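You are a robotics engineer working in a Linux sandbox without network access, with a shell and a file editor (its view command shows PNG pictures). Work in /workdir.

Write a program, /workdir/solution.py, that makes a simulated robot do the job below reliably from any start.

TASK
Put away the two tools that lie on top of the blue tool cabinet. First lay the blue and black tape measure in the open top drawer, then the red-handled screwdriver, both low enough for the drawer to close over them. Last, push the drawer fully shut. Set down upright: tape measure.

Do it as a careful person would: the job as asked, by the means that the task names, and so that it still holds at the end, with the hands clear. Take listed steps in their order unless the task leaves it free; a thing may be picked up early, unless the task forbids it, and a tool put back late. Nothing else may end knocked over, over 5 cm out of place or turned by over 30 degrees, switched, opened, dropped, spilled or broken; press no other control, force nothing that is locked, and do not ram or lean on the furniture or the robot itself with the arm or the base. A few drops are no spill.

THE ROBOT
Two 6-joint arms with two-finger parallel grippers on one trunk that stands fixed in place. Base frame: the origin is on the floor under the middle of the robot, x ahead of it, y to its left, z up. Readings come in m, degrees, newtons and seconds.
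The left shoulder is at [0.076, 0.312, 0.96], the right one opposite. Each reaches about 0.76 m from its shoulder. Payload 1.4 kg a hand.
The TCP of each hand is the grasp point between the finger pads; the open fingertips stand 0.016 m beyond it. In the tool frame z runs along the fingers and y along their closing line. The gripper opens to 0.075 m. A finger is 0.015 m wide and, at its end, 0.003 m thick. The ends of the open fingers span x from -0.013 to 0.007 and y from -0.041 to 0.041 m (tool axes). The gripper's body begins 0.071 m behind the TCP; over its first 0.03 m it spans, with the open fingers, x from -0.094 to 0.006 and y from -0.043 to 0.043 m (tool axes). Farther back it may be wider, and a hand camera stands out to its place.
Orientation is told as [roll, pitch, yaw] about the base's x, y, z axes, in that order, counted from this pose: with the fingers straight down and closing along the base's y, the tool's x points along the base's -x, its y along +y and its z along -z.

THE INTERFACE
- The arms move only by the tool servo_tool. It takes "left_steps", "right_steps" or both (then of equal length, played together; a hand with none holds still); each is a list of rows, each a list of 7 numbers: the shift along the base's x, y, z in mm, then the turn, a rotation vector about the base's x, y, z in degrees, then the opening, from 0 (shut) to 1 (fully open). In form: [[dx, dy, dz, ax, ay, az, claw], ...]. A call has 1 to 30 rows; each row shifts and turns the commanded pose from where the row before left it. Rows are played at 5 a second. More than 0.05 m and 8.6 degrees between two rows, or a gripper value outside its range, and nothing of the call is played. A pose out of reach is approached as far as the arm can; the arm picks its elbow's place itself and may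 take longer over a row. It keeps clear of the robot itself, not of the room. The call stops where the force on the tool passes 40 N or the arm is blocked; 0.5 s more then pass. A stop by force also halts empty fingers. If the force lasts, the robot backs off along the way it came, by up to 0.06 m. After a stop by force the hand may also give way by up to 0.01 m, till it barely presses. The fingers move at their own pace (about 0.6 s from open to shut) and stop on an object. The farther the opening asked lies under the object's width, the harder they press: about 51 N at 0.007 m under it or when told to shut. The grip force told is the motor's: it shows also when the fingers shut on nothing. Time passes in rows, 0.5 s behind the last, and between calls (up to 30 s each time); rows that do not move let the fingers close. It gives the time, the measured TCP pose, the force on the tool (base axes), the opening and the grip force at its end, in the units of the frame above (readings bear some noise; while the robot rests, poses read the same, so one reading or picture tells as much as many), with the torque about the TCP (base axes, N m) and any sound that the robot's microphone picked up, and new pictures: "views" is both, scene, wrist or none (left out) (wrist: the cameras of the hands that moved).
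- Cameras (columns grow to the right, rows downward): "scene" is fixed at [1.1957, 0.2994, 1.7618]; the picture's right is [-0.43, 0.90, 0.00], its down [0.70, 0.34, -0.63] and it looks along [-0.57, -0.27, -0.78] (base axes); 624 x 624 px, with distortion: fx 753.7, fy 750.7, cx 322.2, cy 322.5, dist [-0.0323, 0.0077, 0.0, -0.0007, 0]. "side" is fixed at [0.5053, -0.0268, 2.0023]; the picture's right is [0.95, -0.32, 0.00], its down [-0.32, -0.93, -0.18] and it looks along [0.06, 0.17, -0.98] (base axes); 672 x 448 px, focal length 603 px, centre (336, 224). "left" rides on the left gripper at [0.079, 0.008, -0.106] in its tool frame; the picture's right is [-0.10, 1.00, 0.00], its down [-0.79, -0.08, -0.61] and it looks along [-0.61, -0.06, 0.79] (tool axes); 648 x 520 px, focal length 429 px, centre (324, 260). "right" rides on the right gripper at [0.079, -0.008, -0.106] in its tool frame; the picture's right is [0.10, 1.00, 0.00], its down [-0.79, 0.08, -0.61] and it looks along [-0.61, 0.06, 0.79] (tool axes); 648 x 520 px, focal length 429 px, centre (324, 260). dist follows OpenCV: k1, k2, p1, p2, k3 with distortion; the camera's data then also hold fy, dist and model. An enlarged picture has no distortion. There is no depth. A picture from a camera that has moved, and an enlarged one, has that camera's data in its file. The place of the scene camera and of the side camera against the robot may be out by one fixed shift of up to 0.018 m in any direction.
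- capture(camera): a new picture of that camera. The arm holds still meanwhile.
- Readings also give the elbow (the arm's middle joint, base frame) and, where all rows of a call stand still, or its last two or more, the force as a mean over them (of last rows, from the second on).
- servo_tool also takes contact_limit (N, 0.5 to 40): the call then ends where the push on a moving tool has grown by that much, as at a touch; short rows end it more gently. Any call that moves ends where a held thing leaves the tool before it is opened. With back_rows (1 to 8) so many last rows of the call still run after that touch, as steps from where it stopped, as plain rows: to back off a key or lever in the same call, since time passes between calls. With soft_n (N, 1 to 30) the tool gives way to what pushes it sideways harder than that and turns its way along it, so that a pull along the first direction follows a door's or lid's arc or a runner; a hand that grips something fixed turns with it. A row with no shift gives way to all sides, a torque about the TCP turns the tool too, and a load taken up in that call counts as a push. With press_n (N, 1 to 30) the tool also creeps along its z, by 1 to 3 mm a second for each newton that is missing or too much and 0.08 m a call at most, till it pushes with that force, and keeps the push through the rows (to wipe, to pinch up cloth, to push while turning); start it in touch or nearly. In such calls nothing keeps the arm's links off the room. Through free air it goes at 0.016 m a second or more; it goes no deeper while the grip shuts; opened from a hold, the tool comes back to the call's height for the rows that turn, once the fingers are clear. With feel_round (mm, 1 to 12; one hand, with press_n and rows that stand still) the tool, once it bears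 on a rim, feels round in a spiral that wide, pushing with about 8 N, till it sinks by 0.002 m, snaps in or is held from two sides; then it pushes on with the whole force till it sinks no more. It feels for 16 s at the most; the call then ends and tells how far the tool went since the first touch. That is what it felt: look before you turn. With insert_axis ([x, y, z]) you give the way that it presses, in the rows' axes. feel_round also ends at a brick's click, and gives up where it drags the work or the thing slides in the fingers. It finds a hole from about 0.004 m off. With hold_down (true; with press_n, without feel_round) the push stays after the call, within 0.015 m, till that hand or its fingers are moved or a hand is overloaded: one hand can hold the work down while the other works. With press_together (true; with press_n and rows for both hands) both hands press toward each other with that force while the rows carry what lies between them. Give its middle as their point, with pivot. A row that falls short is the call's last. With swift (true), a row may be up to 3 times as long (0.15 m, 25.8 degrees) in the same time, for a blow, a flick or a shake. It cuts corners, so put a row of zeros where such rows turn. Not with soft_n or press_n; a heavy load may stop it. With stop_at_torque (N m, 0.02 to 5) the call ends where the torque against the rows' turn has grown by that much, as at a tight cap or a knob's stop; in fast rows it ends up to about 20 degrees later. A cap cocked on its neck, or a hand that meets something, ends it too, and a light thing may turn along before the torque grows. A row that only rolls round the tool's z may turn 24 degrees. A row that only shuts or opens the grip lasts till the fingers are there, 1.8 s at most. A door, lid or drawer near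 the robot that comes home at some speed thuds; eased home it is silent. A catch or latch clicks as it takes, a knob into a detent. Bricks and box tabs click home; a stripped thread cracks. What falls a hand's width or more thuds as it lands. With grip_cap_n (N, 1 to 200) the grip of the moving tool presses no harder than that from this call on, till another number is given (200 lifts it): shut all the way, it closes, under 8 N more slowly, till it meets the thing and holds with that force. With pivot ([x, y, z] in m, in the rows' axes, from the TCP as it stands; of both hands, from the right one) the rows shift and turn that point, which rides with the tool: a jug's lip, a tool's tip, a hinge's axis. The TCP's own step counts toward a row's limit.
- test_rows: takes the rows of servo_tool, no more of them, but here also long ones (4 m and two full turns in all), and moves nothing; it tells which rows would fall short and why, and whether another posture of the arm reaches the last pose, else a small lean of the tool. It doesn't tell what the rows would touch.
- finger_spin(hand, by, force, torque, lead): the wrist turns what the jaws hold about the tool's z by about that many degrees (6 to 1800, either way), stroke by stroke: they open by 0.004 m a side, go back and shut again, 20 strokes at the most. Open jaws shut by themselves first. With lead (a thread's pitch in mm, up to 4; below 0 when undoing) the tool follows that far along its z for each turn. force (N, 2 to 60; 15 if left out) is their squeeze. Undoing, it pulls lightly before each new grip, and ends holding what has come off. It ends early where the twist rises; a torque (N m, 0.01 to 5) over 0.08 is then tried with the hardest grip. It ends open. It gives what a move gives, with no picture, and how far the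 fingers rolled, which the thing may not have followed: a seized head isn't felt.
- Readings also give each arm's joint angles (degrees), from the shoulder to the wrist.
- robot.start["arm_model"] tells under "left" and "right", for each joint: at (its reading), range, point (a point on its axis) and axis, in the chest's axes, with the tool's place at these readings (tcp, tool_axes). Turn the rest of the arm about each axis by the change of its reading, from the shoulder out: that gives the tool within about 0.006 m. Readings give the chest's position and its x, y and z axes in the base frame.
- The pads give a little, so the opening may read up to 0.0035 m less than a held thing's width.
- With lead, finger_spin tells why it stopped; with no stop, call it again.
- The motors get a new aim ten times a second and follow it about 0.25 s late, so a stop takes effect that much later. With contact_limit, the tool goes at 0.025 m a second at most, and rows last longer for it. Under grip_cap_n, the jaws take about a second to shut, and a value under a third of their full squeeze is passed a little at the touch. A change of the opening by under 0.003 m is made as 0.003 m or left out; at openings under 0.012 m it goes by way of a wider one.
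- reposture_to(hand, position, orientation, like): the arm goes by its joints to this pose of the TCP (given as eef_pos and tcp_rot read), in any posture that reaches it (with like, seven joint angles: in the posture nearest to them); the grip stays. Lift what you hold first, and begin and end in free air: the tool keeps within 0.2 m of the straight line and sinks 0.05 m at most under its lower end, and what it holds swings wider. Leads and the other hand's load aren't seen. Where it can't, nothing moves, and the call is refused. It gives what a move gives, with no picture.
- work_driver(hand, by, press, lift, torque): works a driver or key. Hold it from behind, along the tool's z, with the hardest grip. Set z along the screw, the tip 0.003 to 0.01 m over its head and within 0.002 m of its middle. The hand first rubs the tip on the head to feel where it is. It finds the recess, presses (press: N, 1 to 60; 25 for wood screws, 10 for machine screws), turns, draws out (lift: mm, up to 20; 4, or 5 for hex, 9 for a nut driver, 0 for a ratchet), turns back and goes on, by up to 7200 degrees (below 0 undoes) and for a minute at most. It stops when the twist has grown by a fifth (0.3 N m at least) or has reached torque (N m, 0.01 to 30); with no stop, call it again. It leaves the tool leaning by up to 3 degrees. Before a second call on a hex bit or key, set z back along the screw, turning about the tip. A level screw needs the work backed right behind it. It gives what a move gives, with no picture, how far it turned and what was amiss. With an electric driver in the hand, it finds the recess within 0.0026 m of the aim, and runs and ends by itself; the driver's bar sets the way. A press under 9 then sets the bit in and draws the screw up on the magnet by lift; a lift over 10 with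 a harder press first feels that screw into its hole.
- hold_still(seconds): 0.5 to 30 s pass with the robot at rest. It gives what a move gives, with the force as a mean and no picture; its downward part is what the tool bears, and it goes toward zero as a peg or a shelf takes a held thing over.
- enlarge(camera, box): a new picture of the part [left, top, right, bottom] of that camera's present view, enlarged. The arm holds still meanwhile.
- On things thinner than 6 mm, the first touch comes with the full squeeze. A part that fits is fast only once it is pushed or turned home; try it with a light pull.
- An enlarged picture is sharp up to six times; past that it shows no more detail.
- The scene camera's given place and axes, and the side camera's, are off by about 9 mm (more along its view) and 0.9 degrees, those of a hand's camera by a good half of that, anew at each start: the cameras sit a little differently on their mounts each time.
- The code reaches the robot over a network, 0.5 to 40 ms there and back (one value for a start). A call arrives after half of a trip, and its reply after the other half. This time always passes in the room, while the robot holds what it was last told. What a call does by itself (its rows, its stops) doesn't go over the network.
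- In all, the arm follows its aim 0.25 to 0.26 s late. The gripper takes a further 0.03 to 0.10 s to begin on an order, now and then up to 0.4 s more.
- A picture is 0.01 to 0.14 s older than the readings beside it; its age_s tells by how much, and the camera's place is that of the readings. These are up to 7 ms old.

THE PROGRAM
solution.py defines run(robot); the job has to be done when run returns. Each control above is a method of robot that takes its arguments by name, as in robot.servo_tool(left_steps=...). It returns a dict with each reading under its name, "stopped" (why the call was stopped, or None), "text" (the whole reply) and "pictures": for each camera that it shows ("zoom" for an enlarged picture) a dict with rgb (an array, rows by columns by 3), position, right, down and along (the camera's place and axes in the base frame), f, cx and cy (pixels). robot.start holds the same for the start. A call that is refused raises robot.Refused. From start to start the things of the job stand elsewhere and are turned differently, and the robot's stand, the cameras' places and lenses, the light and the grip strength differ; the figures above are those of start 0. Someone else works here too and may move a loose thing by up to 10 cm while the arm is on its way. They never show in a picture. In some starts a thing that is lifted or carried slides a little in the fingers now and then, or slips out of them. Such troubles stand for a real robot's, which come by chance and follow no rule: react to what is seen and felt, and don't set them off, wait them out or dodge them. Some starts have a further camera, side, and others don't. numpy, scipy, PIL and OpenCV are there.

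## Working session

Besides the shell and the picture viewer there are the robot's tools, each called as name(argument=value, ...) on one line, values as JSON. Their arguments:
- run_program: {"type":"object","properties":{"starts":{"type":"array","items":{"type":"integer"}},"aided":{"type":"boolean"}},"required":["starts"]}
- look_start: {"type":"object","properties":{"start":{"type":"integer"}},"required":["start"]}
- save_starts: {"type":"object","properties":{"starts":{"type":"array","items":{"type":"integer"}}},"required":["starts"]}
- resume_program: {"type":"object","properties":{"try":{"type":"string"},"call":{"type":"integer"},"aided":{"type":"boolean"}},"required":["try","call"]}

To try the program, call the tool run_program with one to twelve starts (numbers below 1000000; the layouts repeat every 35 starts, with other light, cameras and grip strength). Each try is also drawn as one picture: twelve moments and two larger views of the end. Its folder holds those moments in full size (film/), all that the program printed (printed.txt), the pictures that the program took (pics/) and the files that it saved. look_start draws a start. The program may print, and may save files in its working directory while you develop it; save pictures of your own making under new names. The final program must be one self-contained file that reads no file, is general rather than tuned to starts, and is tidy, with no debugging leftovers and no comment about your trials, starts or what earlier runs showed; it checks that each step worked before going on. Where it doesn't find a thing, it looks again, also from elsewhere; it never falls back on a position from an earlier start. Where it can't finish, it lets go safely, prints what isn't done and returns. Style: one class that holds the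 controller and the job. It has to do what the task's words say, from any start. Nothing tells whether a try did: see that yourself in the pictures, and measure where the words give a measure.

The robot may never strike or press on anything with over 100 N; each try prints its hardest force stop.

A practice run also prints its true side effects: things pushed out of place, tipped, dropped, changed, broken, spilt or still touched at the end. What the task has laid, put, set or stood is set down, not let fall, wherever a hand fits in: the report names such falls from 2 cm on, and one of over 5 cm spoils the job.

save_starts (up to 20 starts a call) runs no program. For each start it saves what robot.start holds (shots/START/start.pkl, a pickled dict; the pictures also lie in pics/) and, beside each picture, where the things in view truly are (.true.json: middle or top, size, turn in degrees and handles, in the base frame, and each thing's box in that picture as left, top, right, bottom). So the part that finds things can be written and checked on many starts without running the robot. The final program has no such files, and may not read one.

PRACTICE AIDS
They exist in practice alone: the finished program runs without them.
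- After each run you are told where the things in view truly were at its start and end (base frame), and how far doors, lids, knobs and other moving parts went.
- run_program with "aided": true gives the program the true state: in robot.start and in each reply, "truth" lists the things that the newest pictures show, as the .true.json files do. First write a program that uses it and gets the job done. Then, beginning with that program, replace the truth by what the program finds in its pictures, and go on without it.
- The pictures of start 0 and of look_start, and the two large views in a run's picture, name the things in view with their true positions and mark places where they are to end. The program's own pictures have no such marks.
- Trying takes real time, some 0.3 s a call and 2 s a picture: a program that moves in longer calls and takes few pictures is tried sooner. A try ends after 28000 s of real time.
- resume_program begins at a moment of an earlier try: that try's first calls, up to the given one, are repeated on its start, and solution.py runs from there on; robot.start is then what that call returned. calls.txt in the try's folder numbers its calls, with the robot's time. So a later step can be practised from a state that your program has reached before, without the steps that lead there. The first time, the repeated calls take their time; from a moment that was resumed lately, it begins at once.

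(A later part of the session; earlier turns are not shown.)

```bash
cd /workdir; cat parts/p6_job.py
```

```text
    # ------------------------------------------------------------ finding things

    def axis(self):
        return complex(*carry(self.base[self.hand], [YAW_AXIS[self.hand]])[0, :2])

    def spot(self, views, name):
        """Looks for the thing in the views, on the top and in the drawer, and notes its pose; tells whether it is seen."""
        views = [self.without(view, {TAPE, RULER, self.held} - {name}) for view in views]
        known = self.things.get(name)
        pose, score, possible = search(views, name, known, known is not None or name in self.fallen, self.opening, self.random)
        seen = score > max(LEAST[name][0], LEAST[name][1] * possible)
        LOG('spot', name, seen, round(score), round(score / (possible + 1), 2), pose is not None and np.r_[place_of(pose), attitude_of(name, pose)].round(3), TRUTH(self, name, pose))
        if seen and name == RULER:
            outward = np.r_[pose[:2, 3] - (self.axis().real, self.axis().imag), 0]
            before = self.fallen.get(RULER, known)
            pose = pose @ turn(Z, 180 * (pose[:3, 0] @ (outward if before is None else before[:3, 0]) < 0))
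        if seen:
            self.things[name] = pose
        return seen

    def inspect(self, views):
        """Finds how the held ruler sits in the fingers, in which it may slide and pivot."""
        views = [self.without(view, {TAPE}) for view in views]
        tool, scale = self.tool(), np.r_[np.radians((1, 6, 1)), 0.009, 0.002, 0.009]
        possible = evidence(views, RULER, (tool @ self.in_hand)[None])[1][0]

        def rate(steps):
            prior = np.log1p(steps ** 2).sum(1) + 0.3 * (steps[:, [0, 2, 4]] ** 2).sum(1)
            return evidence(views, RULER, tool @ nudge(steps * scale) @ self.in_hand)[0] - 0.012 * possible * prior

        starts = self.random.normal(size=(800, 6)) * (1, 2, 1, 1, 1, 1) * np.linspace(0, 1.5, 800)[:, None]
        best = climb(rate, starts, np.full(6, 0.4), self.random)
        LOG('inspect', round(possible), (rate(np.array([0 * best, best])) / (possible + 1)).round(2), (best * scale * np.repeat([57.3, 1000], 3)).round(1), TRUTH(self, RULER, tool @ nudge(best * scale) @ self.in_hand))
        if rate(best[None])[0] > max(LEAST[RULER][0], 0.15 * possible):
            self.in_hand = nudge(best * scale) @ self.in_hand

    def survey(self, *needed):
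        """Looks at where everything is; while a needed thing is not seen, looks again from elsewhere."""
        for attempt in range(6):
            views = self.look()
            self.check_grip()
            if self.held == RULER:
                self.inspect(views)
            seen = {name for name in (RULER, TAPE, SCREWDRIVER, PENCIL) if name != self.held and self.spot(views, name)}
            missing = [name for name in needed if name not in seen]
            if not missing:
                return
            self.look_elsewhere(missing[0] if attempt < 2 else None)
        raise Setback(f'the {missing[0]} is nowhere to be seen')

    def look_elsewhere(self, name):
        """Moves the hand's camera to a new view of where the thing was last seen, or else of the top or the drawer."""
        pose = self.things.get(name, self.fallen.get(name))
        if pose is not None:
            points = carry(pose, BODY[name][:, :3])
        else:
            level = self.random.choice((TOP, FLOOR))
            points = np.c_[self.random.uniform(*surface_bounds(level, self.opening), (40, 2)), np.full(40, level)]
        joints, cameras, seen = self.vantages(points)
        height = np.clip(cameras[:, 2, 3] - points[0, 2], 0, 0.2)
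        novelty = np.minimum(np.abs(joints - self.joints()).max(1), 25)
        self.travel(joints[(seen.mean(1) * height * novelty * self.random.uniform(0.8, 1, len(joints))).argmax()])

    # ------------------------------------------------------------ planning

    def staying(self, starts):
        """A bonus, up to one, for plans that start where the hand already is."""
        return np.clip(1.5 - apart(starts, self.tool()) / 0.04, 0, 1)

    def grasps(self, name):
        """The grips that the arm can take on the thing: their ways in, the thing's poses in the tool, and ratings."""
        pose, (before, after, cost) = self.things[name], grips(name)
        tools, obstacles = pose @ before, self.obstacles([name])
        if name == RULER:
            paths = raised(tools, (0.08, 0, 0.04, max(TOP + 0.05 - pose[2, 3], 0.06)))
            x, y, z = carry(tools, [FINGERTIP])[:, 0].T
            cost = np.where(z > np.where((np.abs(x) < HALF_WIDTH) & (y > 0), TOP, FLOOR) - 0.005, cost, np.inf)
        else:
            paths = np.concatenate([backed(tools, (APPROACH, 0, APPROACH / 2)), raised(tools, [0.03])], 1)
            obstacles.append((pose, BOXES[name]))
        rating = self.merit(paths, obstacles, SPAN[name], NO_LOAD) - cost
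        possible = np.isfinite(rating)
        return paths[possible, :2], inverse(after[possible]), rating[possible]

    def berths(self, name, in_hand):
        """The poses in the drawer at which the arm can set the thing down, best first, and their ratings.

        The tape measure needs bare floor to stand on; the screwdriver may lie across the ruler if it must."""
        bounds = surface_bounds(FLOOR, self.opening) - [(0, 0), (0, 0.008)]
        places = grid(*(np.arange(low + 0.03, high - 0.03, 0.015) for low, high in bounds.T), np.arange(0, 360, 10))
        poses = flat(np.transpose(places), FLOOR + HALF[name][2])
        poses = poses[self.solve(raised(poses @ inverse(in_hand), (0, HOVER)))[1].min(1) > 3]
        spheres, ignored = moved_spheres(poses, BODY[name]), [name] + [RULER] * (name == SCREWDRIVER)
        room = {other: gaps(spheres, [(pose, BOXES[other])]).min(-1) for other, pose in self.things.items()}
        free = np.min([room_within(spheres, bounds)] + [room[other] for other in room if other not in ignored], 0)
        chosen = np.flatnonzero(free > 0.011)
        chosen = chosen[::len(chosen) // 1500 + 1]
        tools, load = poses[chosen] @ inverse(in_hand), moved_spheres(in_hand, BODY[name])
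        rating = self.merit(raised(tools, np.linspace(0, HOVER, 4)), self.obstacles(ignored), RELEASE, load)
        if RULER in room:
            rating += 200 * np.clip(room[RULER][chosen], 0, 0.004)
        order = np.argsort(-rating)[:np.isfinite(rating).sum()]
        return poses[chosen[order]], rating[order]

    def room_left(self, poses):
        """For each berth of the tape measure, how well the arm can then take the ruler and lay down the screwdriver."""
        later = []
        if RULER in self.things:
            paths, in_hand, rating = self.grasps(RULER)
            later.append((RULER, paths[:, 1], in_hand, rating))
        for end in (0, 180):
            in_hand = inverse(shift(-0.046, 0, 0) @ leaning(end, 45))
            berths, rating = (values[:300:4] for values in self.berths(SCREWDRIVER, in_hand))
            later.append((SCREWDRIVER, berths @ inverse(in_hand), in_hand, rating))
        total = np.zeros(len(poses))
        for name, tools, in_hand, rating in later:
            parts = arm_parts(self.hand, self.solve(tools)[0], RELEASE, self.base[self.hand])
            spheres = np.concatenate(parts[:5] + [moved_spheres(tools @ in_hand, BODY[name])], -2)
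            room = np.array([gaps(spheres, [(pose, BOXES[TAPE])]).min(-1) for pose in poses])
            total += (rating + 80 * np.minimum(room, 0.03) - 4 * (room < 0.012)).max(1, initial=-1)
        return total

    def placing(self, poses, in_hand):
        """Tool poses that put what is held at these poses, or just above them where the fingertips would lie lower."""
        tools = poses @ inverse(in_hand)
        level = poses[..., 2, 3] - np.abs(poses[..., 2, :3]) @ HALF[self.held]
        tools[..., 2, 3] = np.maximum(tools[..., 2, 3], level + fingertip_drop(tools, self.gap()))
        return tools

    def plan_grasp(self, name):
        paths, in_hand, rating = self.grasps(name)
        if not len(paths):
            raise Setback(f'the {name} cannot be grasped where it lies')
        best = (rating + 0.6 * self.staying(paths[:, 0])).argmax()
        return paths[best, 0], paths[best, 1], in_hand[best]

    def plan_berth(self):
        """Plans to set what is held down in the drawer; the screwdriver may pivot in the fingers as it lands."""
        best, plan = -np.inf, None
        for pivot in [0] if self.held == TAPE else [0, -10, 10, -20, 20]:
            in_hand = turn(Y, pivot) @ self.in_hand
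            poses, rating = self.berths(self.held, in_hand)
            if len(poses):
                starts = shift(0, 0, HOVER) @ poses @ inverse(in_hand)
                rating += 0.6 * self.staying(starts) + (self.room_left(poses) if self.held == TAPE else -abs(pivot) / 10)
                if rating.max() > best:
                    best, pose = rating.max(), poses[rating.argmax()]
                    plan = starts[rating.argmax()], self.placing(pose, in_hand), pose
        if plan is None:
            raise Setback(f'there is no room for the {self.held} in the drawer')
        LOG('berth', round(best, 2), place_of(plan[2]).round(3), 'pivot', np.degrees(np.linalg.norm(difference(plan[1] @ self.in_hand, plan[2])[:3])).round())
        return plan

    def plan_return(self):
        """Plans to lay what is held where it was taken from; the ruler, where it belongs."""
        home = self.ruler_home if self.held == RULER else self.taken_from
        x, y, heading = grid(*[np.linspace(-1, 1, 7)] * 3)
        poses = home @ flat(np.c_[0.021 * x, 0.021 * y, 9 * heading])
        paths = raised(self.placing(poses, self.in_hand), np.linspace(0, TOP + 0.055 - home[2, 3], 5))
        rating = self.merit(paths, self.obstacles(), RELEASE, moved_spheres(self.in_hand, BODY[self.held])) - 1.5 * (x ** 2 + y ** 2 + heading ** 2)
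        if not np.isfinite(rating.max()):
            raise Setback(f'the {self.held} cannot be laid back')
        return *paths[rating.argmax(), [-1, 0]], poses[rating.argmax()]

    def plan_seat(self):
        """Plans to lay the ruler on the top with its near end out over the rim, where the fingers can take it deeper."""
        along, inward, slant, overhang = grid(np.arange(0.04, 0.97, 0.03), (0, 90, 180), np.arange(-50, 51, 10), (0.055, 0.075))
        x = np.where(inward == 90, 2 * along - 1, np.sign(inward - 90)) * HALF_WIDTH
        heading = np.radians(inward + slant)
        middle = x + 1j * (inward != 90) * along * DEPTH + (HALF[RULER][0] - overhang) * np.exp(1j * heading)
        poses = lying(RULER, np.c_[middle.real, middle.imag, inward + slant, np.tile(SEATED, (len(x), 1))])
        spheres, obstacles = moved_spheres(poses, BODY[RULER]), self.obstacles()
        room = gaps(spheres, [(pose, BOXES[name]) for name, pose in self.things.items()]).min(-1)
        far_half = room_within(spheres[:, BODY[RULER][:, 0] > 0], surface_bounds(TOP, 0))
        paths = raised(self.placing(poses, self.in_hand), (0.07, 0.035, 0))
        rating = (self.merit(paths, obstacles, SPAN[RULER], NO_LOAD) + 0.6 * self.staying(paths[:, 0])
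                  + self.merit(raised(poses @ grips(RULER)[0][0], (0, 0.08)), obstacles, SPAN[RULER], NO_LOAD)
                  + 30 * np.minimum(room, 0.05) - (slant / 45) ** 2 - 10 * overhang)
        rating[np.minimum(room, far_half) < 0.015] = -np.inf
        if not np.isfinite(rating.max()):
            raise Setback('there is no place to lay the ruler across the rim')
        return *paths[rating.argmax(), [0, -1]], poses[rating.argmax()]

    def goals(self, name):
        """Random places on the mat at which the thing would be easy to grasp, the nearest first."""
        spots = self.axis() + self.random.uniform(0.3, 0.7, 300000) * np.exp(2j * np.pi * self.random.random(300000))
        spots = spots[(np.abs(spots.real) < HALF_WIDTH - 0.04) & (np.abs(spots.imag - DEPTH / 2) < DEPTH / 2 - 0.04)]
        poses = flat(np.c_[spots.real, spots.imag, self.random.uniform(0, 360, len(spots))], TOP + HALF[name][2])
        poses = poses[room_within(moved_spheres(poses, BODY[name]), surface_bounds(TOP, 0)) > 0.035]
        tools, _, cost = grips(name)
        poses = self.random.choice(poses, 40000)
        paths = backed(poses @ self.random.choice(tools[cost < 0.9], len(poses)), (0, APPROACH))
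        near = np.flatnonzero(self.solve(paths)[1].min(1) > 6)
        centres, facings = on_mat(name, poses[near[:3000]])
        easy = self.merit(paths[near[:3000]], self.obstacles([name]), SPAN[name], NO_LOAD) > 2.2
        if not easy.any():
            raise Setback(f'there is no place from which the {name} could be grasped')
        return centres[easy][:800], facings[easy][:800]

    def plan_stroke(self, name, goals):
        """Plans the stroke of the ruler that brings the thing nearest to a grasp."""
        centre, facing = on_mat(name, self.things[name])
        axis, obstacles, above = self.axis(), self.obstacles([name]), shift(0, 0, 2 * HALF[name][2] + 0.015)
        others = [(pose, BOXES[other]) for other, pose in self.things.items()
                  if other != name and (other != SCREWDRIVER or self.raked[TAPE] < 3)]

        def tool_poses(numbers, steps):
            return strokes(name, centre, facing, axis, numbers, steps)[1] @ inverse(self.in_hand)

        def rate(numbers):
            tools = tool_poses(numbers, 4)
            paths = np.concatenate([tools, above @ tools[:, [0, -1]]], 1)
            rating = 0.01 * (self.merit(paths, obstacles, self.gap(), NO_LOAD) + self.staying(paths[:, -2])
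                             + np.minimum(numbers[:, 6], 12) / 6)
            fits = np.flatnonzero(np.isfinite(rating))
            room = np.minimum(self.clearance(self.solve(tools[fits, 0])[0], [(self.things[name], BOXES[name])], load=NO_LOAD),
                              gaps(moved_spheres(tools[fits] @ self.in_hand, BODY[RULER]), others).min((1, 2), initial=1))
            rating[fits] -= stroke_cost(name, centre, facing, axis, numbers[fits], goals, others) + 9 * (room < 0.02)
            return rating

        starts = self.random.uniform(STROKE_LOW, STROKE_HIGH, (30000, len(STROKE_LOW)))
        starts = np.vstack([self.stroke, starts[self.solve(tool_poses(starts, 2))[1].min(1) > 3][:1500]])
        self.stroke = climb(rate, starts, (STROKE_HIGH - STROKE_LOW) * (0.04, 0.1, 0.15, 0.15, 0.15, 0.2, 0.2), self.random)
        self.stroke = np.clip(self.stroke, STROKE_LOW, STROKE_HIGH)
        if rate(self.stroke[None])[0] < -9:
            raise Setback(f'the ruler does not reach the {name}')
        tools = tool_poses(self.stroke[None], int(self.stroke[3] / 0.005) + 2)[0]
        LOG('stroke', self.stroke.round(3), rate(self.stroke[None]).round(3), PREDICT(self, name))
        return above @ tools[0], tools

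    def plan_drag(self):
        """Plans how one fingertip presses on the fallen ruler and draws it nearer."""
        spot, swing, tilt, roll, veer, length = grid(np.linspace(-0.11, 0.1, 8), (-15, 0, 15), np.arange(28, 69, 5),
                                                     (-90, 90), np.arange(-60, 61, 20), (0.03, 0.06, 0.1))
        points = carry(self.things[RULER], np.outer(spot, (1, 0, 0)))
        level = np.where(points[:, 2] > TOP, TOP, FLOOR)
        borne = supported(np.c_[points, level], self.opening) & (points[:, 2] < level + 0.025)
        outward = np.angle(points[:, 0] + 1j * points[:, 1] - self.axis(), deg=True)
        tools = shift(*points.T) @ leaning(outward + swing, tilt) @ turn(Z, roll)
        tools = tools @ shift(0.0035, np.sign(tools[:, 2, 1]) * (OPEN / 2 + 0.003), -FINGERTIP[Z])
        ways = -length[:, None] * np.exp(1j * np.radians(outward + veer))[:, None] * (0, 0, 1 / 3, 2 / 3, 1, 1)
        paths = (shift(ways.real, ways.imag, np.array((0.045, 0, 0, 0, 0, 0.045))) @ tools[:, None])[borne]
        rating = 30 * length * np.cos(np.radians(veer)) - 8 * spot + self.random.uniform(0, 0.3, len(spot))
        rating = rating[borne] + self.merit(paths, self.obstacles([RULER]), OPEN) + self.staying(paths[:, 0])
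        if not np.isfinite(rating.max(initial=-np.inf)):
            raise Setback('the ruler has fallen out of reach')
        LOG('drag', [round(float(v[borne][rating.argmax()]), 2) for v in (spot, swing, tilt, roll, veer, length)])
        return paths[rating.argmax()][[0, 1, -2]]

    def plan_push(self):
        """Plans how the shut fingers push the drawer's pull home: tool poses at its start and end, and a rating."""
        x, swing, first_tilt, last_tilt = grid(np.arange(-0.26, 0.27, 0.04), np.arange(-60, 61, 15), *[np.arange(0, 61, 10)] * 2)
        rating, ends = -np.abs(first_tilt - last_tilt) / 60 - np.abs(x), []
        for opening, tilt in ((self.opening, first_tilt), (0, last_tilt)):
            heading = np.degrees(np.angle(x + 1j * (PULL_FRONT - opening) - self.axis())) + swing
            tool = leaning(heading, tilt)
            tool = shift(x, 0, PULL_HEIGHT - 0.017 + fingertip_drop(tool, 0)) @ tool
            ends.append(shift(0, PULL_FRONT - opening - finger_front(self.hand, tool), 0) @ tool)
            rating += 0.7 * np.sin(np.radians(heading))
        steps = np.array([difference(last, first) for first, last in zip(*ends)])
        merits = []
        for share in np.linspace(0, 1, 4):
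            tools = shift(0, -0.025, 0) @ nudge(share * steps * np.repeat((1, 0), 3))
            tools[:, :3, :3] = tools[:, :3, :3] @ ends[0][:, :3, :3]
            tools[:, :3, 3] += ends[0][:, :3, 3] + share * steps[:, 3:]
            paths = np.stack([tools, shift(0, 0.01, 0) @ tools], 1)
            merits.append(self.merit(paths, self.obstacles(self.things, (1 - share) * self.opening), 0))
        rating += np.min(merits, 0) - 9 * (self.solve(shift(0, 0.035, 0) @ ends[1])[1] < 2)
        return ends[0][rating.argmax()], ends[1][rating.argmax()], rating.max()

    # ------------------------------------------------------------ the steps

    def line_up(self, plan, *needed):
        """Goes to where the plan starts, then looks and plans anew, till it still starts there; gives the rest of it."""
        for attempt in range(5):
            start, *rest = plan()
            if attempt and apart(start, self.tool()) < 0.04:
                self.settle(start)
                return rest
            self.travel(start)
            self.settle(start, tolerance=0.006)
            self.survey(*needed)
        raise Setback('things keep changing their places')

    def pick(self, name):
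        self.set_fingers(SPAN[name])
        tool, in_hand = self.line_up(lambda: self.plan_grasp(name), name)
        start = self.tool()
        self.firm = name != RULER or bite(in_hand) > BITE / 2
        if not self.firm:
            self.settle(shift(0, 0, 0.018) @ tool, tolerance=0.002)
            tool, aimed = shift(0, 0, min(self.feel(tool, 0.018) + 0.004, 0)) @ tool, tool
            in_hand = inverse(tool) @ aimed @ in_hand
        else:
            self.settle(tool, 0.01, 0.002)
        self.set_fingers(0)
        if abs(self.gap() - 0.031) > 0.006:
            self.set_fingers(SPAN[name])
            self.glide(start)
            raise Setback(f'the fingers have missed the {name}')
        if name == RULER:
            self.note_ruler()
        self.held, self.in_hand, self.taken_from = name, in_hand, self.things.pop(name)
        self.fallen.pop(name, None)
        LOG('picked', name, TRUTH(self, name, self.tool() @ self.in_hand))
        self.glide(shift(0, 0, 0.03) @ tool, 0.008)
        if name == RULER:
            start = shift(0, 0, max(TOP + 0.05 - self.taken_from[2, 3], 0.06)) @ tool
        self.settle(start, tolerance=0.008)

    def set_down(self, plan):
        """Carries what is held to the pose that the plan gives, and lets go of it once it bears on the surface."""
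        tool, pose = self.line_up(plan)
        name, start = self.held, self.tool()
        self.settle(shift(0, 0, 0.048 if name == TAPE else 0.03) @ tool, 0.012, 0.002)
        if self.feel(tool, 0.03) > 0.042:
            self.glide(start)
            raise Setback(f'something is in the way of the {name}')
        self.glide(self.tool(), steer=False)
        self.held, self.things[name] = None, pose
        self.set_fingers(RELEASE)
        self.glide(shift(0, 0, 0.04) @ self.tool(), 0.008)
        self.glide(start)

    def rake(self, name):
        """Draws the thing nearer with one stroke of the ruler."""
        goals = self.goals(name)
        (tools,) = self.line_up(lambda: self.plan_stroke(name, goals), name)
        self.raked[name] += 1
        self.settle(shift(0, 0, 0.022) @ tools[0], 0.01, 0.002)
        self.glide(tools[0], 0.008, steer=False)
        LOG('at stroke', TRUTH(self, RULER, self.tool() @ self.in_hand))
        STROKELOG(self, name, 0)
        self.play(self.solve(tools[1:])[0], steer=False)
        STROKELOG(self, name, 1)
        LOG('in stroke', TRUTH(self, RULER, self.tool() @ self.in_hand), 'lag', (1000 * difference(self.tool() @ self.in_hand @ shift(.156, 0, 0), tools[-1] @ self.in_hand @ shift(.156, 0, 0))[3:]).round())
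        self.glide(tools[-5], 0.006, steer=False)
        self.glide(shift(0, 0, 2 * HALF[name][2] + 0.015) @ tools[-5])

    def drag_ruler(self):
        self.set_fingers(OPEN)
        first, last = self.line_up(self.plan_drag, RULER)
        self.settle(shift(0, 0, 0.018) @ first, 0.01, 0.002)
        self.glide(shift(0, 0, -0.008) @ first, 0.005, steer=False)
        self.glide(shift(0, 0, -0.008) @ last, 0.006, steer=False)
        self.glide(shift(0, 0, 0.045) @ last)

    def note_ruler(self):
        """Notes where the ruler belongs, as it may leave its place."""
        if RULER in self.things and not self.borrowed:
            self.ruler_home = self.ruler_home if self.is_home(self.things[RULER]) else self.things[RULER]
            self.borrowed = True

    def is_home(self, ruler):
        away = inverse(self.ruler_home) @ ruler
        return np.linalg.norm(away[:3, 3]) < 0.04 and away[0, 0] > np.cos(np.radians(20))

    def fetch_ruler(self):
        """Takes the next step toward holding the ruler."""
        self.survey(RULER)
        if self.borrowed and not len(self.grasps(RULER)[0]):
            self.drag_ruler()
        else:
            self.pick(RULER)

    def regrip(self):
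        self.set_down(self.plan_seat)
        self.fetch_ruler()

    def return_ruler(self):
        """Takes the next step toward having the ruler lie where it belongs."""
        if self.held:
            try:
                self.plan_return()
            except Setback:
                self.regrip()
            self.set_down(self.plan_return)
        self.survey(RULER)
        if RULER in self.fallen or not self.is_home(self.things[RULER]):
            self.fetch_ruler()
        else:
            self.borrowed = False

    def stow(self, name):
        """Takes the next step toward having the thing set down in the drawer; tells whether that is done."""
        if self.held == name:
            self.set_down(self.plan_berth)
            return False
        self.survey(name)
        if name == TAPE and self.things[TAPE][2, 2] < 0.9:
            raise Setback('the tape measure has toppled')
        on_top, low = self.things[name][2, 3] > TOP, carry(self.things[name], BODY[name][:, :3])[:, 2].max() < HEADROOM - 0.016
        ease = self.grasps(name)[2].max(initial=-np.inf)
        LOG('stow', name, on_top, low, round(ease, 2))
        if on_top and ease < (1.2 if self.held else 0) - 0.2 * max(self.raked[name] - 4, 0):
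            if not self.held:
                self.fetch_ruler()
            elif not self.firm or apart(inverse(self.in_hand), grips(RULER)[0][0]) > 0.05:
                self.regrip()
            else:
                self.rake(name)
        elif self.borrowed and (self.held or name not in self.fallen or ease == -np.inf):
            self.return_ruler()
        elif low and (name not in self.fallen or ease == -np.inf and self.leeway == TIGHT):
            return True
        else:
            self.pick(name)
        return False

    def hand_over(self):
        """Takes the working hand away from the drawer, and makes the other one ready."""
        joints = self.postures(1000, 0.05)
        lane = [(np.eye(4), [[(-HALF_WIDTH, -0.6, 0), (HALF_WIDTH, 0.1, 2)]])]
        self.travel(joints[self.clearance(joints, lane).argmax()])
        self.hand = HANDS[self.hand == HANDS[0]]
        if self.hand not in self.calibrated:
            self.calibrate()

    def shut_drawer(self):
        """Pushes the drawer shut; tells whether it is shut."""
        if self.plan_push()[2] < 1:
            self.hand_over()
        first, last, rating = self.plan_push()
        if rating < -3:
            raise Setback('the drawer cannot be reached')
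        self.set_fingers(0)
        self.travel(shift(0, -0.03, 0) @ first)
        self.settle(shift(0, -0.02, 0) @ first)
        self.glide(shift(0, -0.03, 0) @ last, 0.008)
        short = self.feel(last, 0.035, SHUTTING, 0.012)
        LOG('pushed', round(short, 4))
        self.glide(shift(0, -0.05, 0) @ self.tool())
        self.rise()
        self.opening = max(short, 0)
        return -0.02 < short < 0.006

    def get_ready(self):
        """Finds the cabinet, frees the hands, and calibrates the one that is nearer to the top."""
        self.find_cabinet()
        distances = {}
        for self.hand in HANDS:
            distances[self.hand] = abs(self.axis() - 0.5j * DEPTH)
            if self.clearance(self.joints(), self.obstacles()[:2]) < 0.06:
                self.rise()
        self.hand = min(distances, key=distances.get)
        self.calibrate()
        return True

    def let_go(self):
        """Lays down what is held, where it came from if possible, and lifts the hand clear."""
        for plan in (self.plan_return, self.plan_berth):
            with suppress(Setback):
                if self.held:
                    self.set_down(plan)
        with suppress(Setback):
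            if self.held:
                self.feel(self.tool(), self.tool()[2, 3] - FLOOR + 0.01)
        self.held = None
        self.set_fingers(OPEN)
        with suppress(Setback):
            self.rise()

    def persist(self, step, *arguments):
        """Repeats the step till it tells that its work is done; after setbacks, plans may pass closer to things."""
        setbacks = []
        for _ in range(50):
            self.leeway = ROOMY if len(setbacks) < 3 else TIGHT
            try:
                if step(*arguments):
                    return
            except Setback as setback:
                setbacks.append(setback)
                LOG('SETBACK', setback)
                if len(setbacks) > 7:
                    raise
                print(f'Trying again, as {setback}.')
        raise Setback('it takes too many attempts')

    def work(self):
        to_do = {'put the tape measure away': (self.stow, TAPE), 'put the screwdriver away': (self.stow, SCREWDRIVER),
                 'shut the drawer': (self.shut_drawer,)}
        try:
            self.persist(self.get_ready)
            for name in list(to_do):
                self.persist(*to_do[name])
                del to_do[name]
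            print('Both tools are in the drawer, and it is shut.')
        except (Setback, self.robot.Refused) as reason:
            if self.calibrated:
                self.let_go()
            undone = list(to_do) + ['lay the ruler back'] * self.borrowed
            print(f"Stopped, as {reason}. Not done: {', '.join(undone)}.")
        for name in self.fallen:
            print(f'The {name} has fallen and could not be set down again.')


def run(robot):
    Job(robot).work()
```

```bash
cd /workdir; cp -r parts /tmp/parts_ctx6; cat parts/p1_geometry.py; cat dev/log.py
```

```text
"""Put the tape measure and the screwdriver away in the tool cabinet, then shut its drawer.

Lengths are in metres and angles in degrees; poses are 4 x 4 matrices. Things, cameras and plans
live in the cabinet's frame: its origin is on the floor under the middle of the cabinet's front,
x runs along the front and y into the cabinet.

A thing that lies too far away to be grasped is first drawn nearer with the ruler from the drawer,
and the ruler is laid back where it was.
"""
from contextlib import suppress

import cv2
import numpy as np
from scipy.optimize import least_squares
from scipy.sparse.csgraph import shortest_path
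from scipy.spatial.transform import Rotation

# ---------------------------------------------------------------- poses

X, Y, Z = 0, 1, 2


def turn(axis, degrees):
    """Rotations about one axis, for any array of angles."""
    angle = np.radians(np.asarray(degrees, float))
    pose = np.tile(np.eye(4), angle.shape + (1, 1))
    i, j = (axis + 1) % 3, (axis + 2) % 3
    pose[..., i, i] = pose[..., j, j] = np.cos(angle)
    pose[..., j, i] = np.sin(angle)
    pose[..., i, j] = -np.sin(angle)
    return pose


def shift(x, y, z):
    """Translations, for any arrays of coordinates."""
    offset = np.stack(np.broadcast_arrays(x, y, z), -1)
    pose = np.tile(np.eye(4), offset.shape[:-1] + (1, 1))
    pose[..., :3, 3] = offset
    return pose


def nudge(step):
    """Poses from six numbers each: a rotation vector in radians, then a translation."""
    step = np.asarray(step, float)
    pose = shift(step[..., 3], step[..., 4], step[..., 5])
    rotation = Rotation.from_rotvec(step[..., :3].reshape(-1, 3)).as_matrix()
    pose[..., :3, :3] = rotation.reshape(pose[..., :3, :3].shape)
    return pose


def difference(pose, start):
    """The rotation vector and the translation that lead from start to pose, in their parent's axes."""
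    rotation = Rotation.from_matrix(pose[:3, :3] @ start[:3, :3].T).as_rotvec()
    return np.r_[rotation, pose[:3, 3] - start[:3, 3]]


def advance(start, step):
    """The inverse of difference: start, turned about its own origin and shifted."""
    pose = nudge(step)
    pose[..., :3, :3] = pose[..., :3, :3] @ start[:3, :3]
    pose[..., :3, 3] += start[:3, 3]
    return pose


def inverse(pose):
    return np.linalg.inv(pose)


def carry(pose, points):
    """The points (n, 3), taken along by each of the poses."""
    return np.asarray(points, float) @ np.swapaxes(pose[..., :3, :3], -1, -2) + pose[..., None, :3, 3]


def flat(place, height=0.0):
    """Poses from places (x, y, heading) on a level surface."""
    place = np.asarray(place, float)
    return shift(place[..., 0], place[..., 1], height) @ turn(Z, place[..., 2])


def place_of(pose):
    heading = np.degrees(np.arctan2(pose[..., 1, 0], pose[..., 0, 0]))
    return np.stack([pose[..., 0, 3], pose[..., 1, 3], heading], -1)


def wrap(degrees, period=360):
    return (degrees + period / 2) % period - period / 2


def grid(*axes):
    """Every combination of the axes' values, as one flat array per axis."""
    return [values.ravel() for values in np.meshgrid(*axes, indexing='ij')]


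def beads(start, end, count):
    """Spheres (x, y, z, radius) evenly spaced from one to another."""
    return np.linspace(start, end, count)


# ---------------------------------------------------------------- the arms

HANDS = ('left', 'right')
MIRROR = {'left': -1, 'right': 1}
YAW_AXIS = {'left': np.array([0.06, 0.3, 0.96]), 'right': np.array([0.06, -0.3, 0.96])}
SHOULDER, UPPER_ARM, FOREARM, WRIST, CRANK = 0.02, 0.264, 0.2523, 0.074, 13.76
TOOL = np.array([0.044, 0.0, 0.1663])
JOINT_LOW = np.array([-140, -80, 2, -88, 10, -118.0])
JOINT_HIGH = np.array([140, 110, 160, 89, 170, 118.0])
FRICTION = np.array([0.22, 0.5, 0.47, 0.33, 0.27, 0.32])  # by how much each joint trails its command
DOWN = turn(Y, 180)
OPEN = 0.075
FINGERTIP = np.array([0.002, 0.0, 0.016])


def links(hand, joints):
    """The poses of the upper arm, forearm, wrist and tool in the base frame."""
    q, mirror = np.moveaxis(np.asarray(joints, float), -1, 0), MIRROR[hand]
    upper = shift(*YAW_AXIS[hand]) @ turn(Z, mirror * q[0]) @ shift(SHOULDER, 0, 0) @ turn(Y, q[1])
    fore = upper @ shift(0, 0, UPPER_ARM) @ turn(Y, q[2] - CRANK)
    wrist = fore @ shift(0, 0, FOREARM) @ turn(Y, q[3] + CRANK) @ shift(0, 0, WRIST)
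    tool = wrist @ turn(X, mirror * (q[4] - 90)) @ turn(Z, mirror * q[5]) @ shift(*TOOL)
    return upper, fore, wrist, tool


def joints_for(hand, tool, offset=0.0):
    """Joint angles for tool poses in the base frame, and their margin to the limits and to full stretch."""
    mirror = MIRROR[hand]
    wrist = carry(tool, [-TOOL])[..., 0, :] - YAW_AXIS[hand]
    azimuth = np.degrees(np.arctan2(wrist[..., 1], wrist[..., 0]))
    local = turn(Z, -azimuth) @ tool
    pitch = np.degrees(np.arctan2(local[..., 0, 2], local[..., 2, 2])) % 360
    local = turn(Y, -pitch) @ local
    yaw = np.degrees(np.arctan2(-local[..., 1, 2], local[..., 2, 2]))
    roll = np.degrees(np.arctan2(-local[..., 0, 1], local[..., 0, 0]))
    out = np.hypot(wrist[..., 0], wrist[..., 1]) - SHOULDER - WRIST * np.sin(np.radians(pitch))
    up = wrist[..., 2] - WRIST * np.cos(np.radians(pitch))
    cosine = (out ** 2 + up ** 2 - UPPER_ARM ** 2 - FOREARM ** 2) / (2 * UPPER_ARM * FOREARM)
    bend = np.arccos(np.clip(cosine, -1, 1))
    lag = np.arctan2(FOREARM * np.sin(bend), UPPER_ARM + FOREARM * np.cos(bend))
    shoulder, elbow = np.degrees(np.arctan2(out, up) - lag), np.degrees(bend) + CRANK
    joints = np.stack([mirror * azimuth, shoulder, elbow, pitch - shoulder - elbow,
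                       90 + mirror * yaw, mirror * roll], -1)
    stretch = np.where(cosine < 1, (np.degrees(bend) - 10) / 2, -5 - 100 * (cosine - 1))
    limits = np.minimum(joints - offset - JOINT_LOW, JOINT_HIGH - joints + offset).min(-1)
    return joints, np.minimum(limits, stretch)


def gripper_parts(hand, gap):
    """Spheres in the tool's frame: one finger, the other, the body, the motors and the camera."""
    finger = np.vstack([beads((0.001, 0.0015, 0.014, 0.002), (-0.002, 0.004, -0.012, 0.005), 4),
                        beads((-0.003, 0.007, -0.026, 0.007), (-0.008, 0.012, -0.058, 0.012), 3),
                        beads((-0.008, 0.0015, 0.014, 0.002), (-0.055, 0.008, -0.042, 0.008), 5),
                        beads((-0.04, 0.012, -0.058, 0.012), (-0.09, 0.008, -0.062, 0.012), 3)])
    finger[:, 1] += gap / 2
    body = np.vstack([beads((-0.008, y, -0.079, 0.015), (-0.08, y, -0.079, 0.015), 4) for y in (-0.029, 0, 0.029)])
    motors = beads((-0.044, 0, -0.105, 0.031), (-0.044, 0, -0.165, 0.032), 3)
    side = -0.008 * MIRROR[hand]
    camera = np.vstack([beads((-0.005, 0, -0.121, 0.006), (0.065, side, -0.121, 0.006), 6),
                        [(0.0865, side, -0.119, 0.018)]])
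    return [finger, finger * [1, -1, 1, 1], body, motors, camera]


TRUNK = np.array([[(-0.15, -0.40, 0.80), (0.135, 0.40, 0.89)], [(-0.12, -0.06, 0.80), (0.06, 0.06, 2.0)],
                  [(0.02, 0.26, 0.89), (0.10, 0.34, 0.98)], [(0.02, -0.34, 0.89), (0.10, -0.26, 0.98)]])
LINK_BOXES = [[[(-0.04, -0.04, 0), (0.04, 0.04, 0.3)]], [[(-0.085, -0.04, -0.04), (0.04, 0.04, 0.29)]],
              [[(-0.1, -0.04, -0.08), (0.04, 0.04, 0.04)]], [[(-0.105, -0.062, -0.19), (0.105, 0.062, 0.017)]]]
ARM_PARTS = [beads((0, 0, 0.14, 0.04), (0, 0, UPPER_ARM, 0.042), 3),
             beads((-0.05, 0, 0.05, 0.038), (0, 0, FOREARM, 0.038), 6),
             np.array([(-0.062, 0, 0, 0.039), (-0.02, 0, -0.04, 0.036)])]


def moved_spheres(pose, spheres):
    centres = carry(pose, spheres[:, :3])
    return np.concatenate([centres, np.broadcast_to(spheres[:, 3:], centres.shape[:-1] + (1,))], -1)


def arm_parts(hand, joints, gap, base):
    """The spheres of the gripper's and the arm's parts; base is the robot's pose in the wanted frame."""
    *arm, tool = links(hand, joints)
    return ([moved_spheres(base @ tool, part) for part in gripper_parts(hand, gap)]
            + [moved_spheres(base @ link, part) for link, part in zip(arm, ARM_PARTS)])


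def gaps(spheres, obstacles):
    """The distance from each sphere to the nearest obstacle, each a pose with its boxes (n, 2, 3)."""
    listed = spheres.reshape(-1, 4)
    nearest = np.full(len(listed), 9.0, np.float32)
    for pose, boxes in obstacles:
        centres = carry(inverse(pose), listed[:, :3]).T.astype(np.float32, order='C')
        for low, high in np.asarray(boxes, np.float32)[..., None]:
            beyond = np.maximum(low - centres, centres - high)
            outside = np.sqrt((np.maximum(beyond, 0) ** 2).sum(0))
            nearest = np.minimum(nearest, outside + np.minimum(beyond.max(0), 0))
    return (nearest - listed[:, 3]).reshape(spheres.shape[:-1])


# ---------------------------------------------------------------- the cabinet

TOP, RIM, FLOOR, HEADROOM = 0.96, 0.967, 0.852, 0.9285
HALF_WIDTH, DEPTH, RIM_WIDTH = 0.34, 0.46, 0.009
DRAWER_HALF_WIDTH, DRAWER_INSIDE, DRAWER_TRAVEL = 0.3, 0.018, 0.375
PULL_FRONT, PULL_HEIGHT = -0.037, 0.912
OTHER, BLUE, MIXED = 0, 1, 2


def cabinet_boxes(opening):
    """The cabinet as boxes (n, 2, 3), with the drawer drawn out that far, and how each box looks."""
    a, t, d, s = HALF_WIDTH, RIM_WIDTH, DRAWER_HALF_WIDTH, opening
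    below = TOP - 1e-4
    parts = [((-a, 0, 0.95), (a, t, RIM), BLUE),
             ((-a, DEPTH - t, 0.95), (a, DEPTH, RIM), BLUE),
             ((-a, 0, HEADROOM), (a, DEPTH, below), BLUE),
             ((-a, DEPTH - t, 0.2), (a, DEPTH, below), BLUE),
             ((t - a, t, 0.955), (a - t, DEPTH - t, TOP), OTHER),
             ((-0.3145, 0.0017 - s, 0.845), (0.3145, 0.016 - s, 0.925), BLUE),
             ((-0.292, PULL_FRONT - s, 0.902), (0.292, 0.0017 - s, 0.923), OTHER),
             ((-d, 0.016 - s, 0.846), (d, 0.422 - s, FLOOR), OTHER),
             ((-d, 0.0159 - s, 0.846), (d, DRAWER_INSIDE - s, 0.908), OTHER),
             ((-d, 0.03, 0.84), (d, DEPTH - t, HEADROOM), OTHER),
             ((-0.317, PULL_FRONT, 0.2), (0.317, 0.03, 0.84), MIXED)]
    for side in (-1, 1):
        parts += [((side * a, 0, 0.95), (side * (a - t), DEPTH, RIM), BLUE),
                  ((side * a, 0, 0.2), (side * 0.317, DEPTH, below), BLUE),
                  ((side * d, 0.016 - s, 0.846), (side * 0.303, 0.422 - s, 0.908), OTHER),
                  ((side * 0.303, 0.016 - s, 0.846), (side * 0.316, 0.422 - s, 0.89), MIXED)]
    return np.sort([part[:2] for part in parts], axis=1), np.array([part[2] for part in parts])


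def room_boxes(opening):
    """What the arms have to keep clear of: first the surfaces that things lie on, then the rest and the wall."""
    boxes, _ = cabinet_boxes(opening)
    body = [(-HALF_WIDTH, 0, 0), (HALF_WIDTH, DEPTH, TOP - 0.025)]
    wall = [(-2, DEPTH + 0.02, 0), (2, 1, 2)]
    return boxes[[2, 7]], np.vstack([boxes[[0, 1, 5, 6, 10, 11, 13, 14, 15, 17, 18]], [body, wall]])
np.set_printoptions(suppress=True,linewidth=250)
_LOG=open('log.txt','w')
def LOG(*a): print(*a,file=_LOG,flush=True)
def EXTRA(s): return '%.0fs '%s['clock']+' '.join(l[:110] for l in s['text'].split('\n') if l.strip() and not l.startswith(('left_','right_','clock','chest','left joints','right joints','stops so far')))[:200]
_TN={'tape measure':'tape measure','screwdriver':'cross screwdriver','ruler':'ruler','pencil':'pencil'}
def _things(s):
    t=s.get('truth')
    if t is None: return {}
    t=t['things'] if isinstance(t,dict) else t
    return {x['name']:x for x in t}
_SEEN={}
_CAP=[0]; _LOOKS=[]
def LOGLOOK(j):
    import pickle,copy
    d={k:v for k,v in j.__dict__.items() if k not in ('robot','state')}
    d['state']={k:v for k,v in j.state.items() if k!='pictures'}
    _LOOKS.append((_CAP[0],copy.deepcopy(d),_things(j.robot.start))); LOG('  looknr',len(_LOOKS)-1); pickle.dump(_LOOKS,open('looks.pkl','wb'))
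def LOGSTATE(j,r):
    _CAP[0]+=1
    j.state['_new']=0
    _SEEN.update(_things(r))
def TRUTH(j,name,pose):
    _SEEN.update(_things(j.state) if j.state.get('_new',1) else {}); j.state['_new']=0
    T0=_things(j.robot.start)
    if not T0 or pose is None: return ''
    d=T0['top tool cabinet drawer inside']; B=inverse(flat([*d['top'][:2],d['yaw']])@shift(0,.081,0))
    t=_SEEN.get(_TN[name])
    if t is None: return '(no truth)'
    c=carry(B,[t['centre']])[0]; yaw=wrap(t['yaw']+place_of(B)[2])
    return 'TRUE %s yaw %.0f tilt %s foot %.4f | err mm %s yaw %.0f'%(c.round(3),yaw,t['tilt'],t['foot_top_z'][0],((pose[:3,3]-c)*1000).round(),wrap(place_of(pose)[2]-yaw,180))
def PREDICT(j,name):
    c,f=on_mat(name,j.things[name]); st,_=strokes(name,c,f,j.axis(),j.stroke[None],50); out=[]
    for mu in (.15,.5):
        cs,fs=pushed(name,c,f,st,mu); m=cs[0,-1]-fs[0,-1]*FOOTPRINT[name][0]; out.append('(%.3f %.3f %.0f)'%(m.real,m.imag,np.degrees(np.angle(fs[0,-1]))))
    return 'predict '+' '.join(out)
_ST=[]
def STROKELOG(j,name,k):
    import pickle
    T0=_things(j.robot.start)
    if not T0: return
    d=T0['top tool cabinet drawer inside']; B=inverse(flat([*d['top'][:2],d['yaw']])@shift(0,.081,0))
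    _SEEN.update(_things(j.state)); tr={}
    for n in (name,RULER):
        t=_SEEN.get(_TN[n]); tr[n]=(carry(B,[t['centre']])[0],wrap(t['yaw']+place_of(B)[2]),t['tilt'],t['foot_top_z'][0])
    if k==0: _ST.append(dict(name=name,stroke=j.stroke,axis=j.axis(),pose=j.things[name],true=[]))
    _ST[-1]['true'].append(tr); pickle.dump(_ST,open('strokes.pkl','wb'))
class Resumed:
    """dev shim: gives a resumed run a start with pictures"""
    def __init__(s,r):
        s.r=r; st=dict(r.hold_still(seconds=.5)); st['pictures']={}; tr=[]
        for c in ('scene','side'):
            try: x=r.capture(camera=c); st['pictures'][c]=x['pictures'][c]; tr+=list(_things(x).values())
            except r.Refused: pass
        if tr: st['truth']=tr
        s.start=st
    def __getattr__(s,k): return getattr(s.r,k)
```

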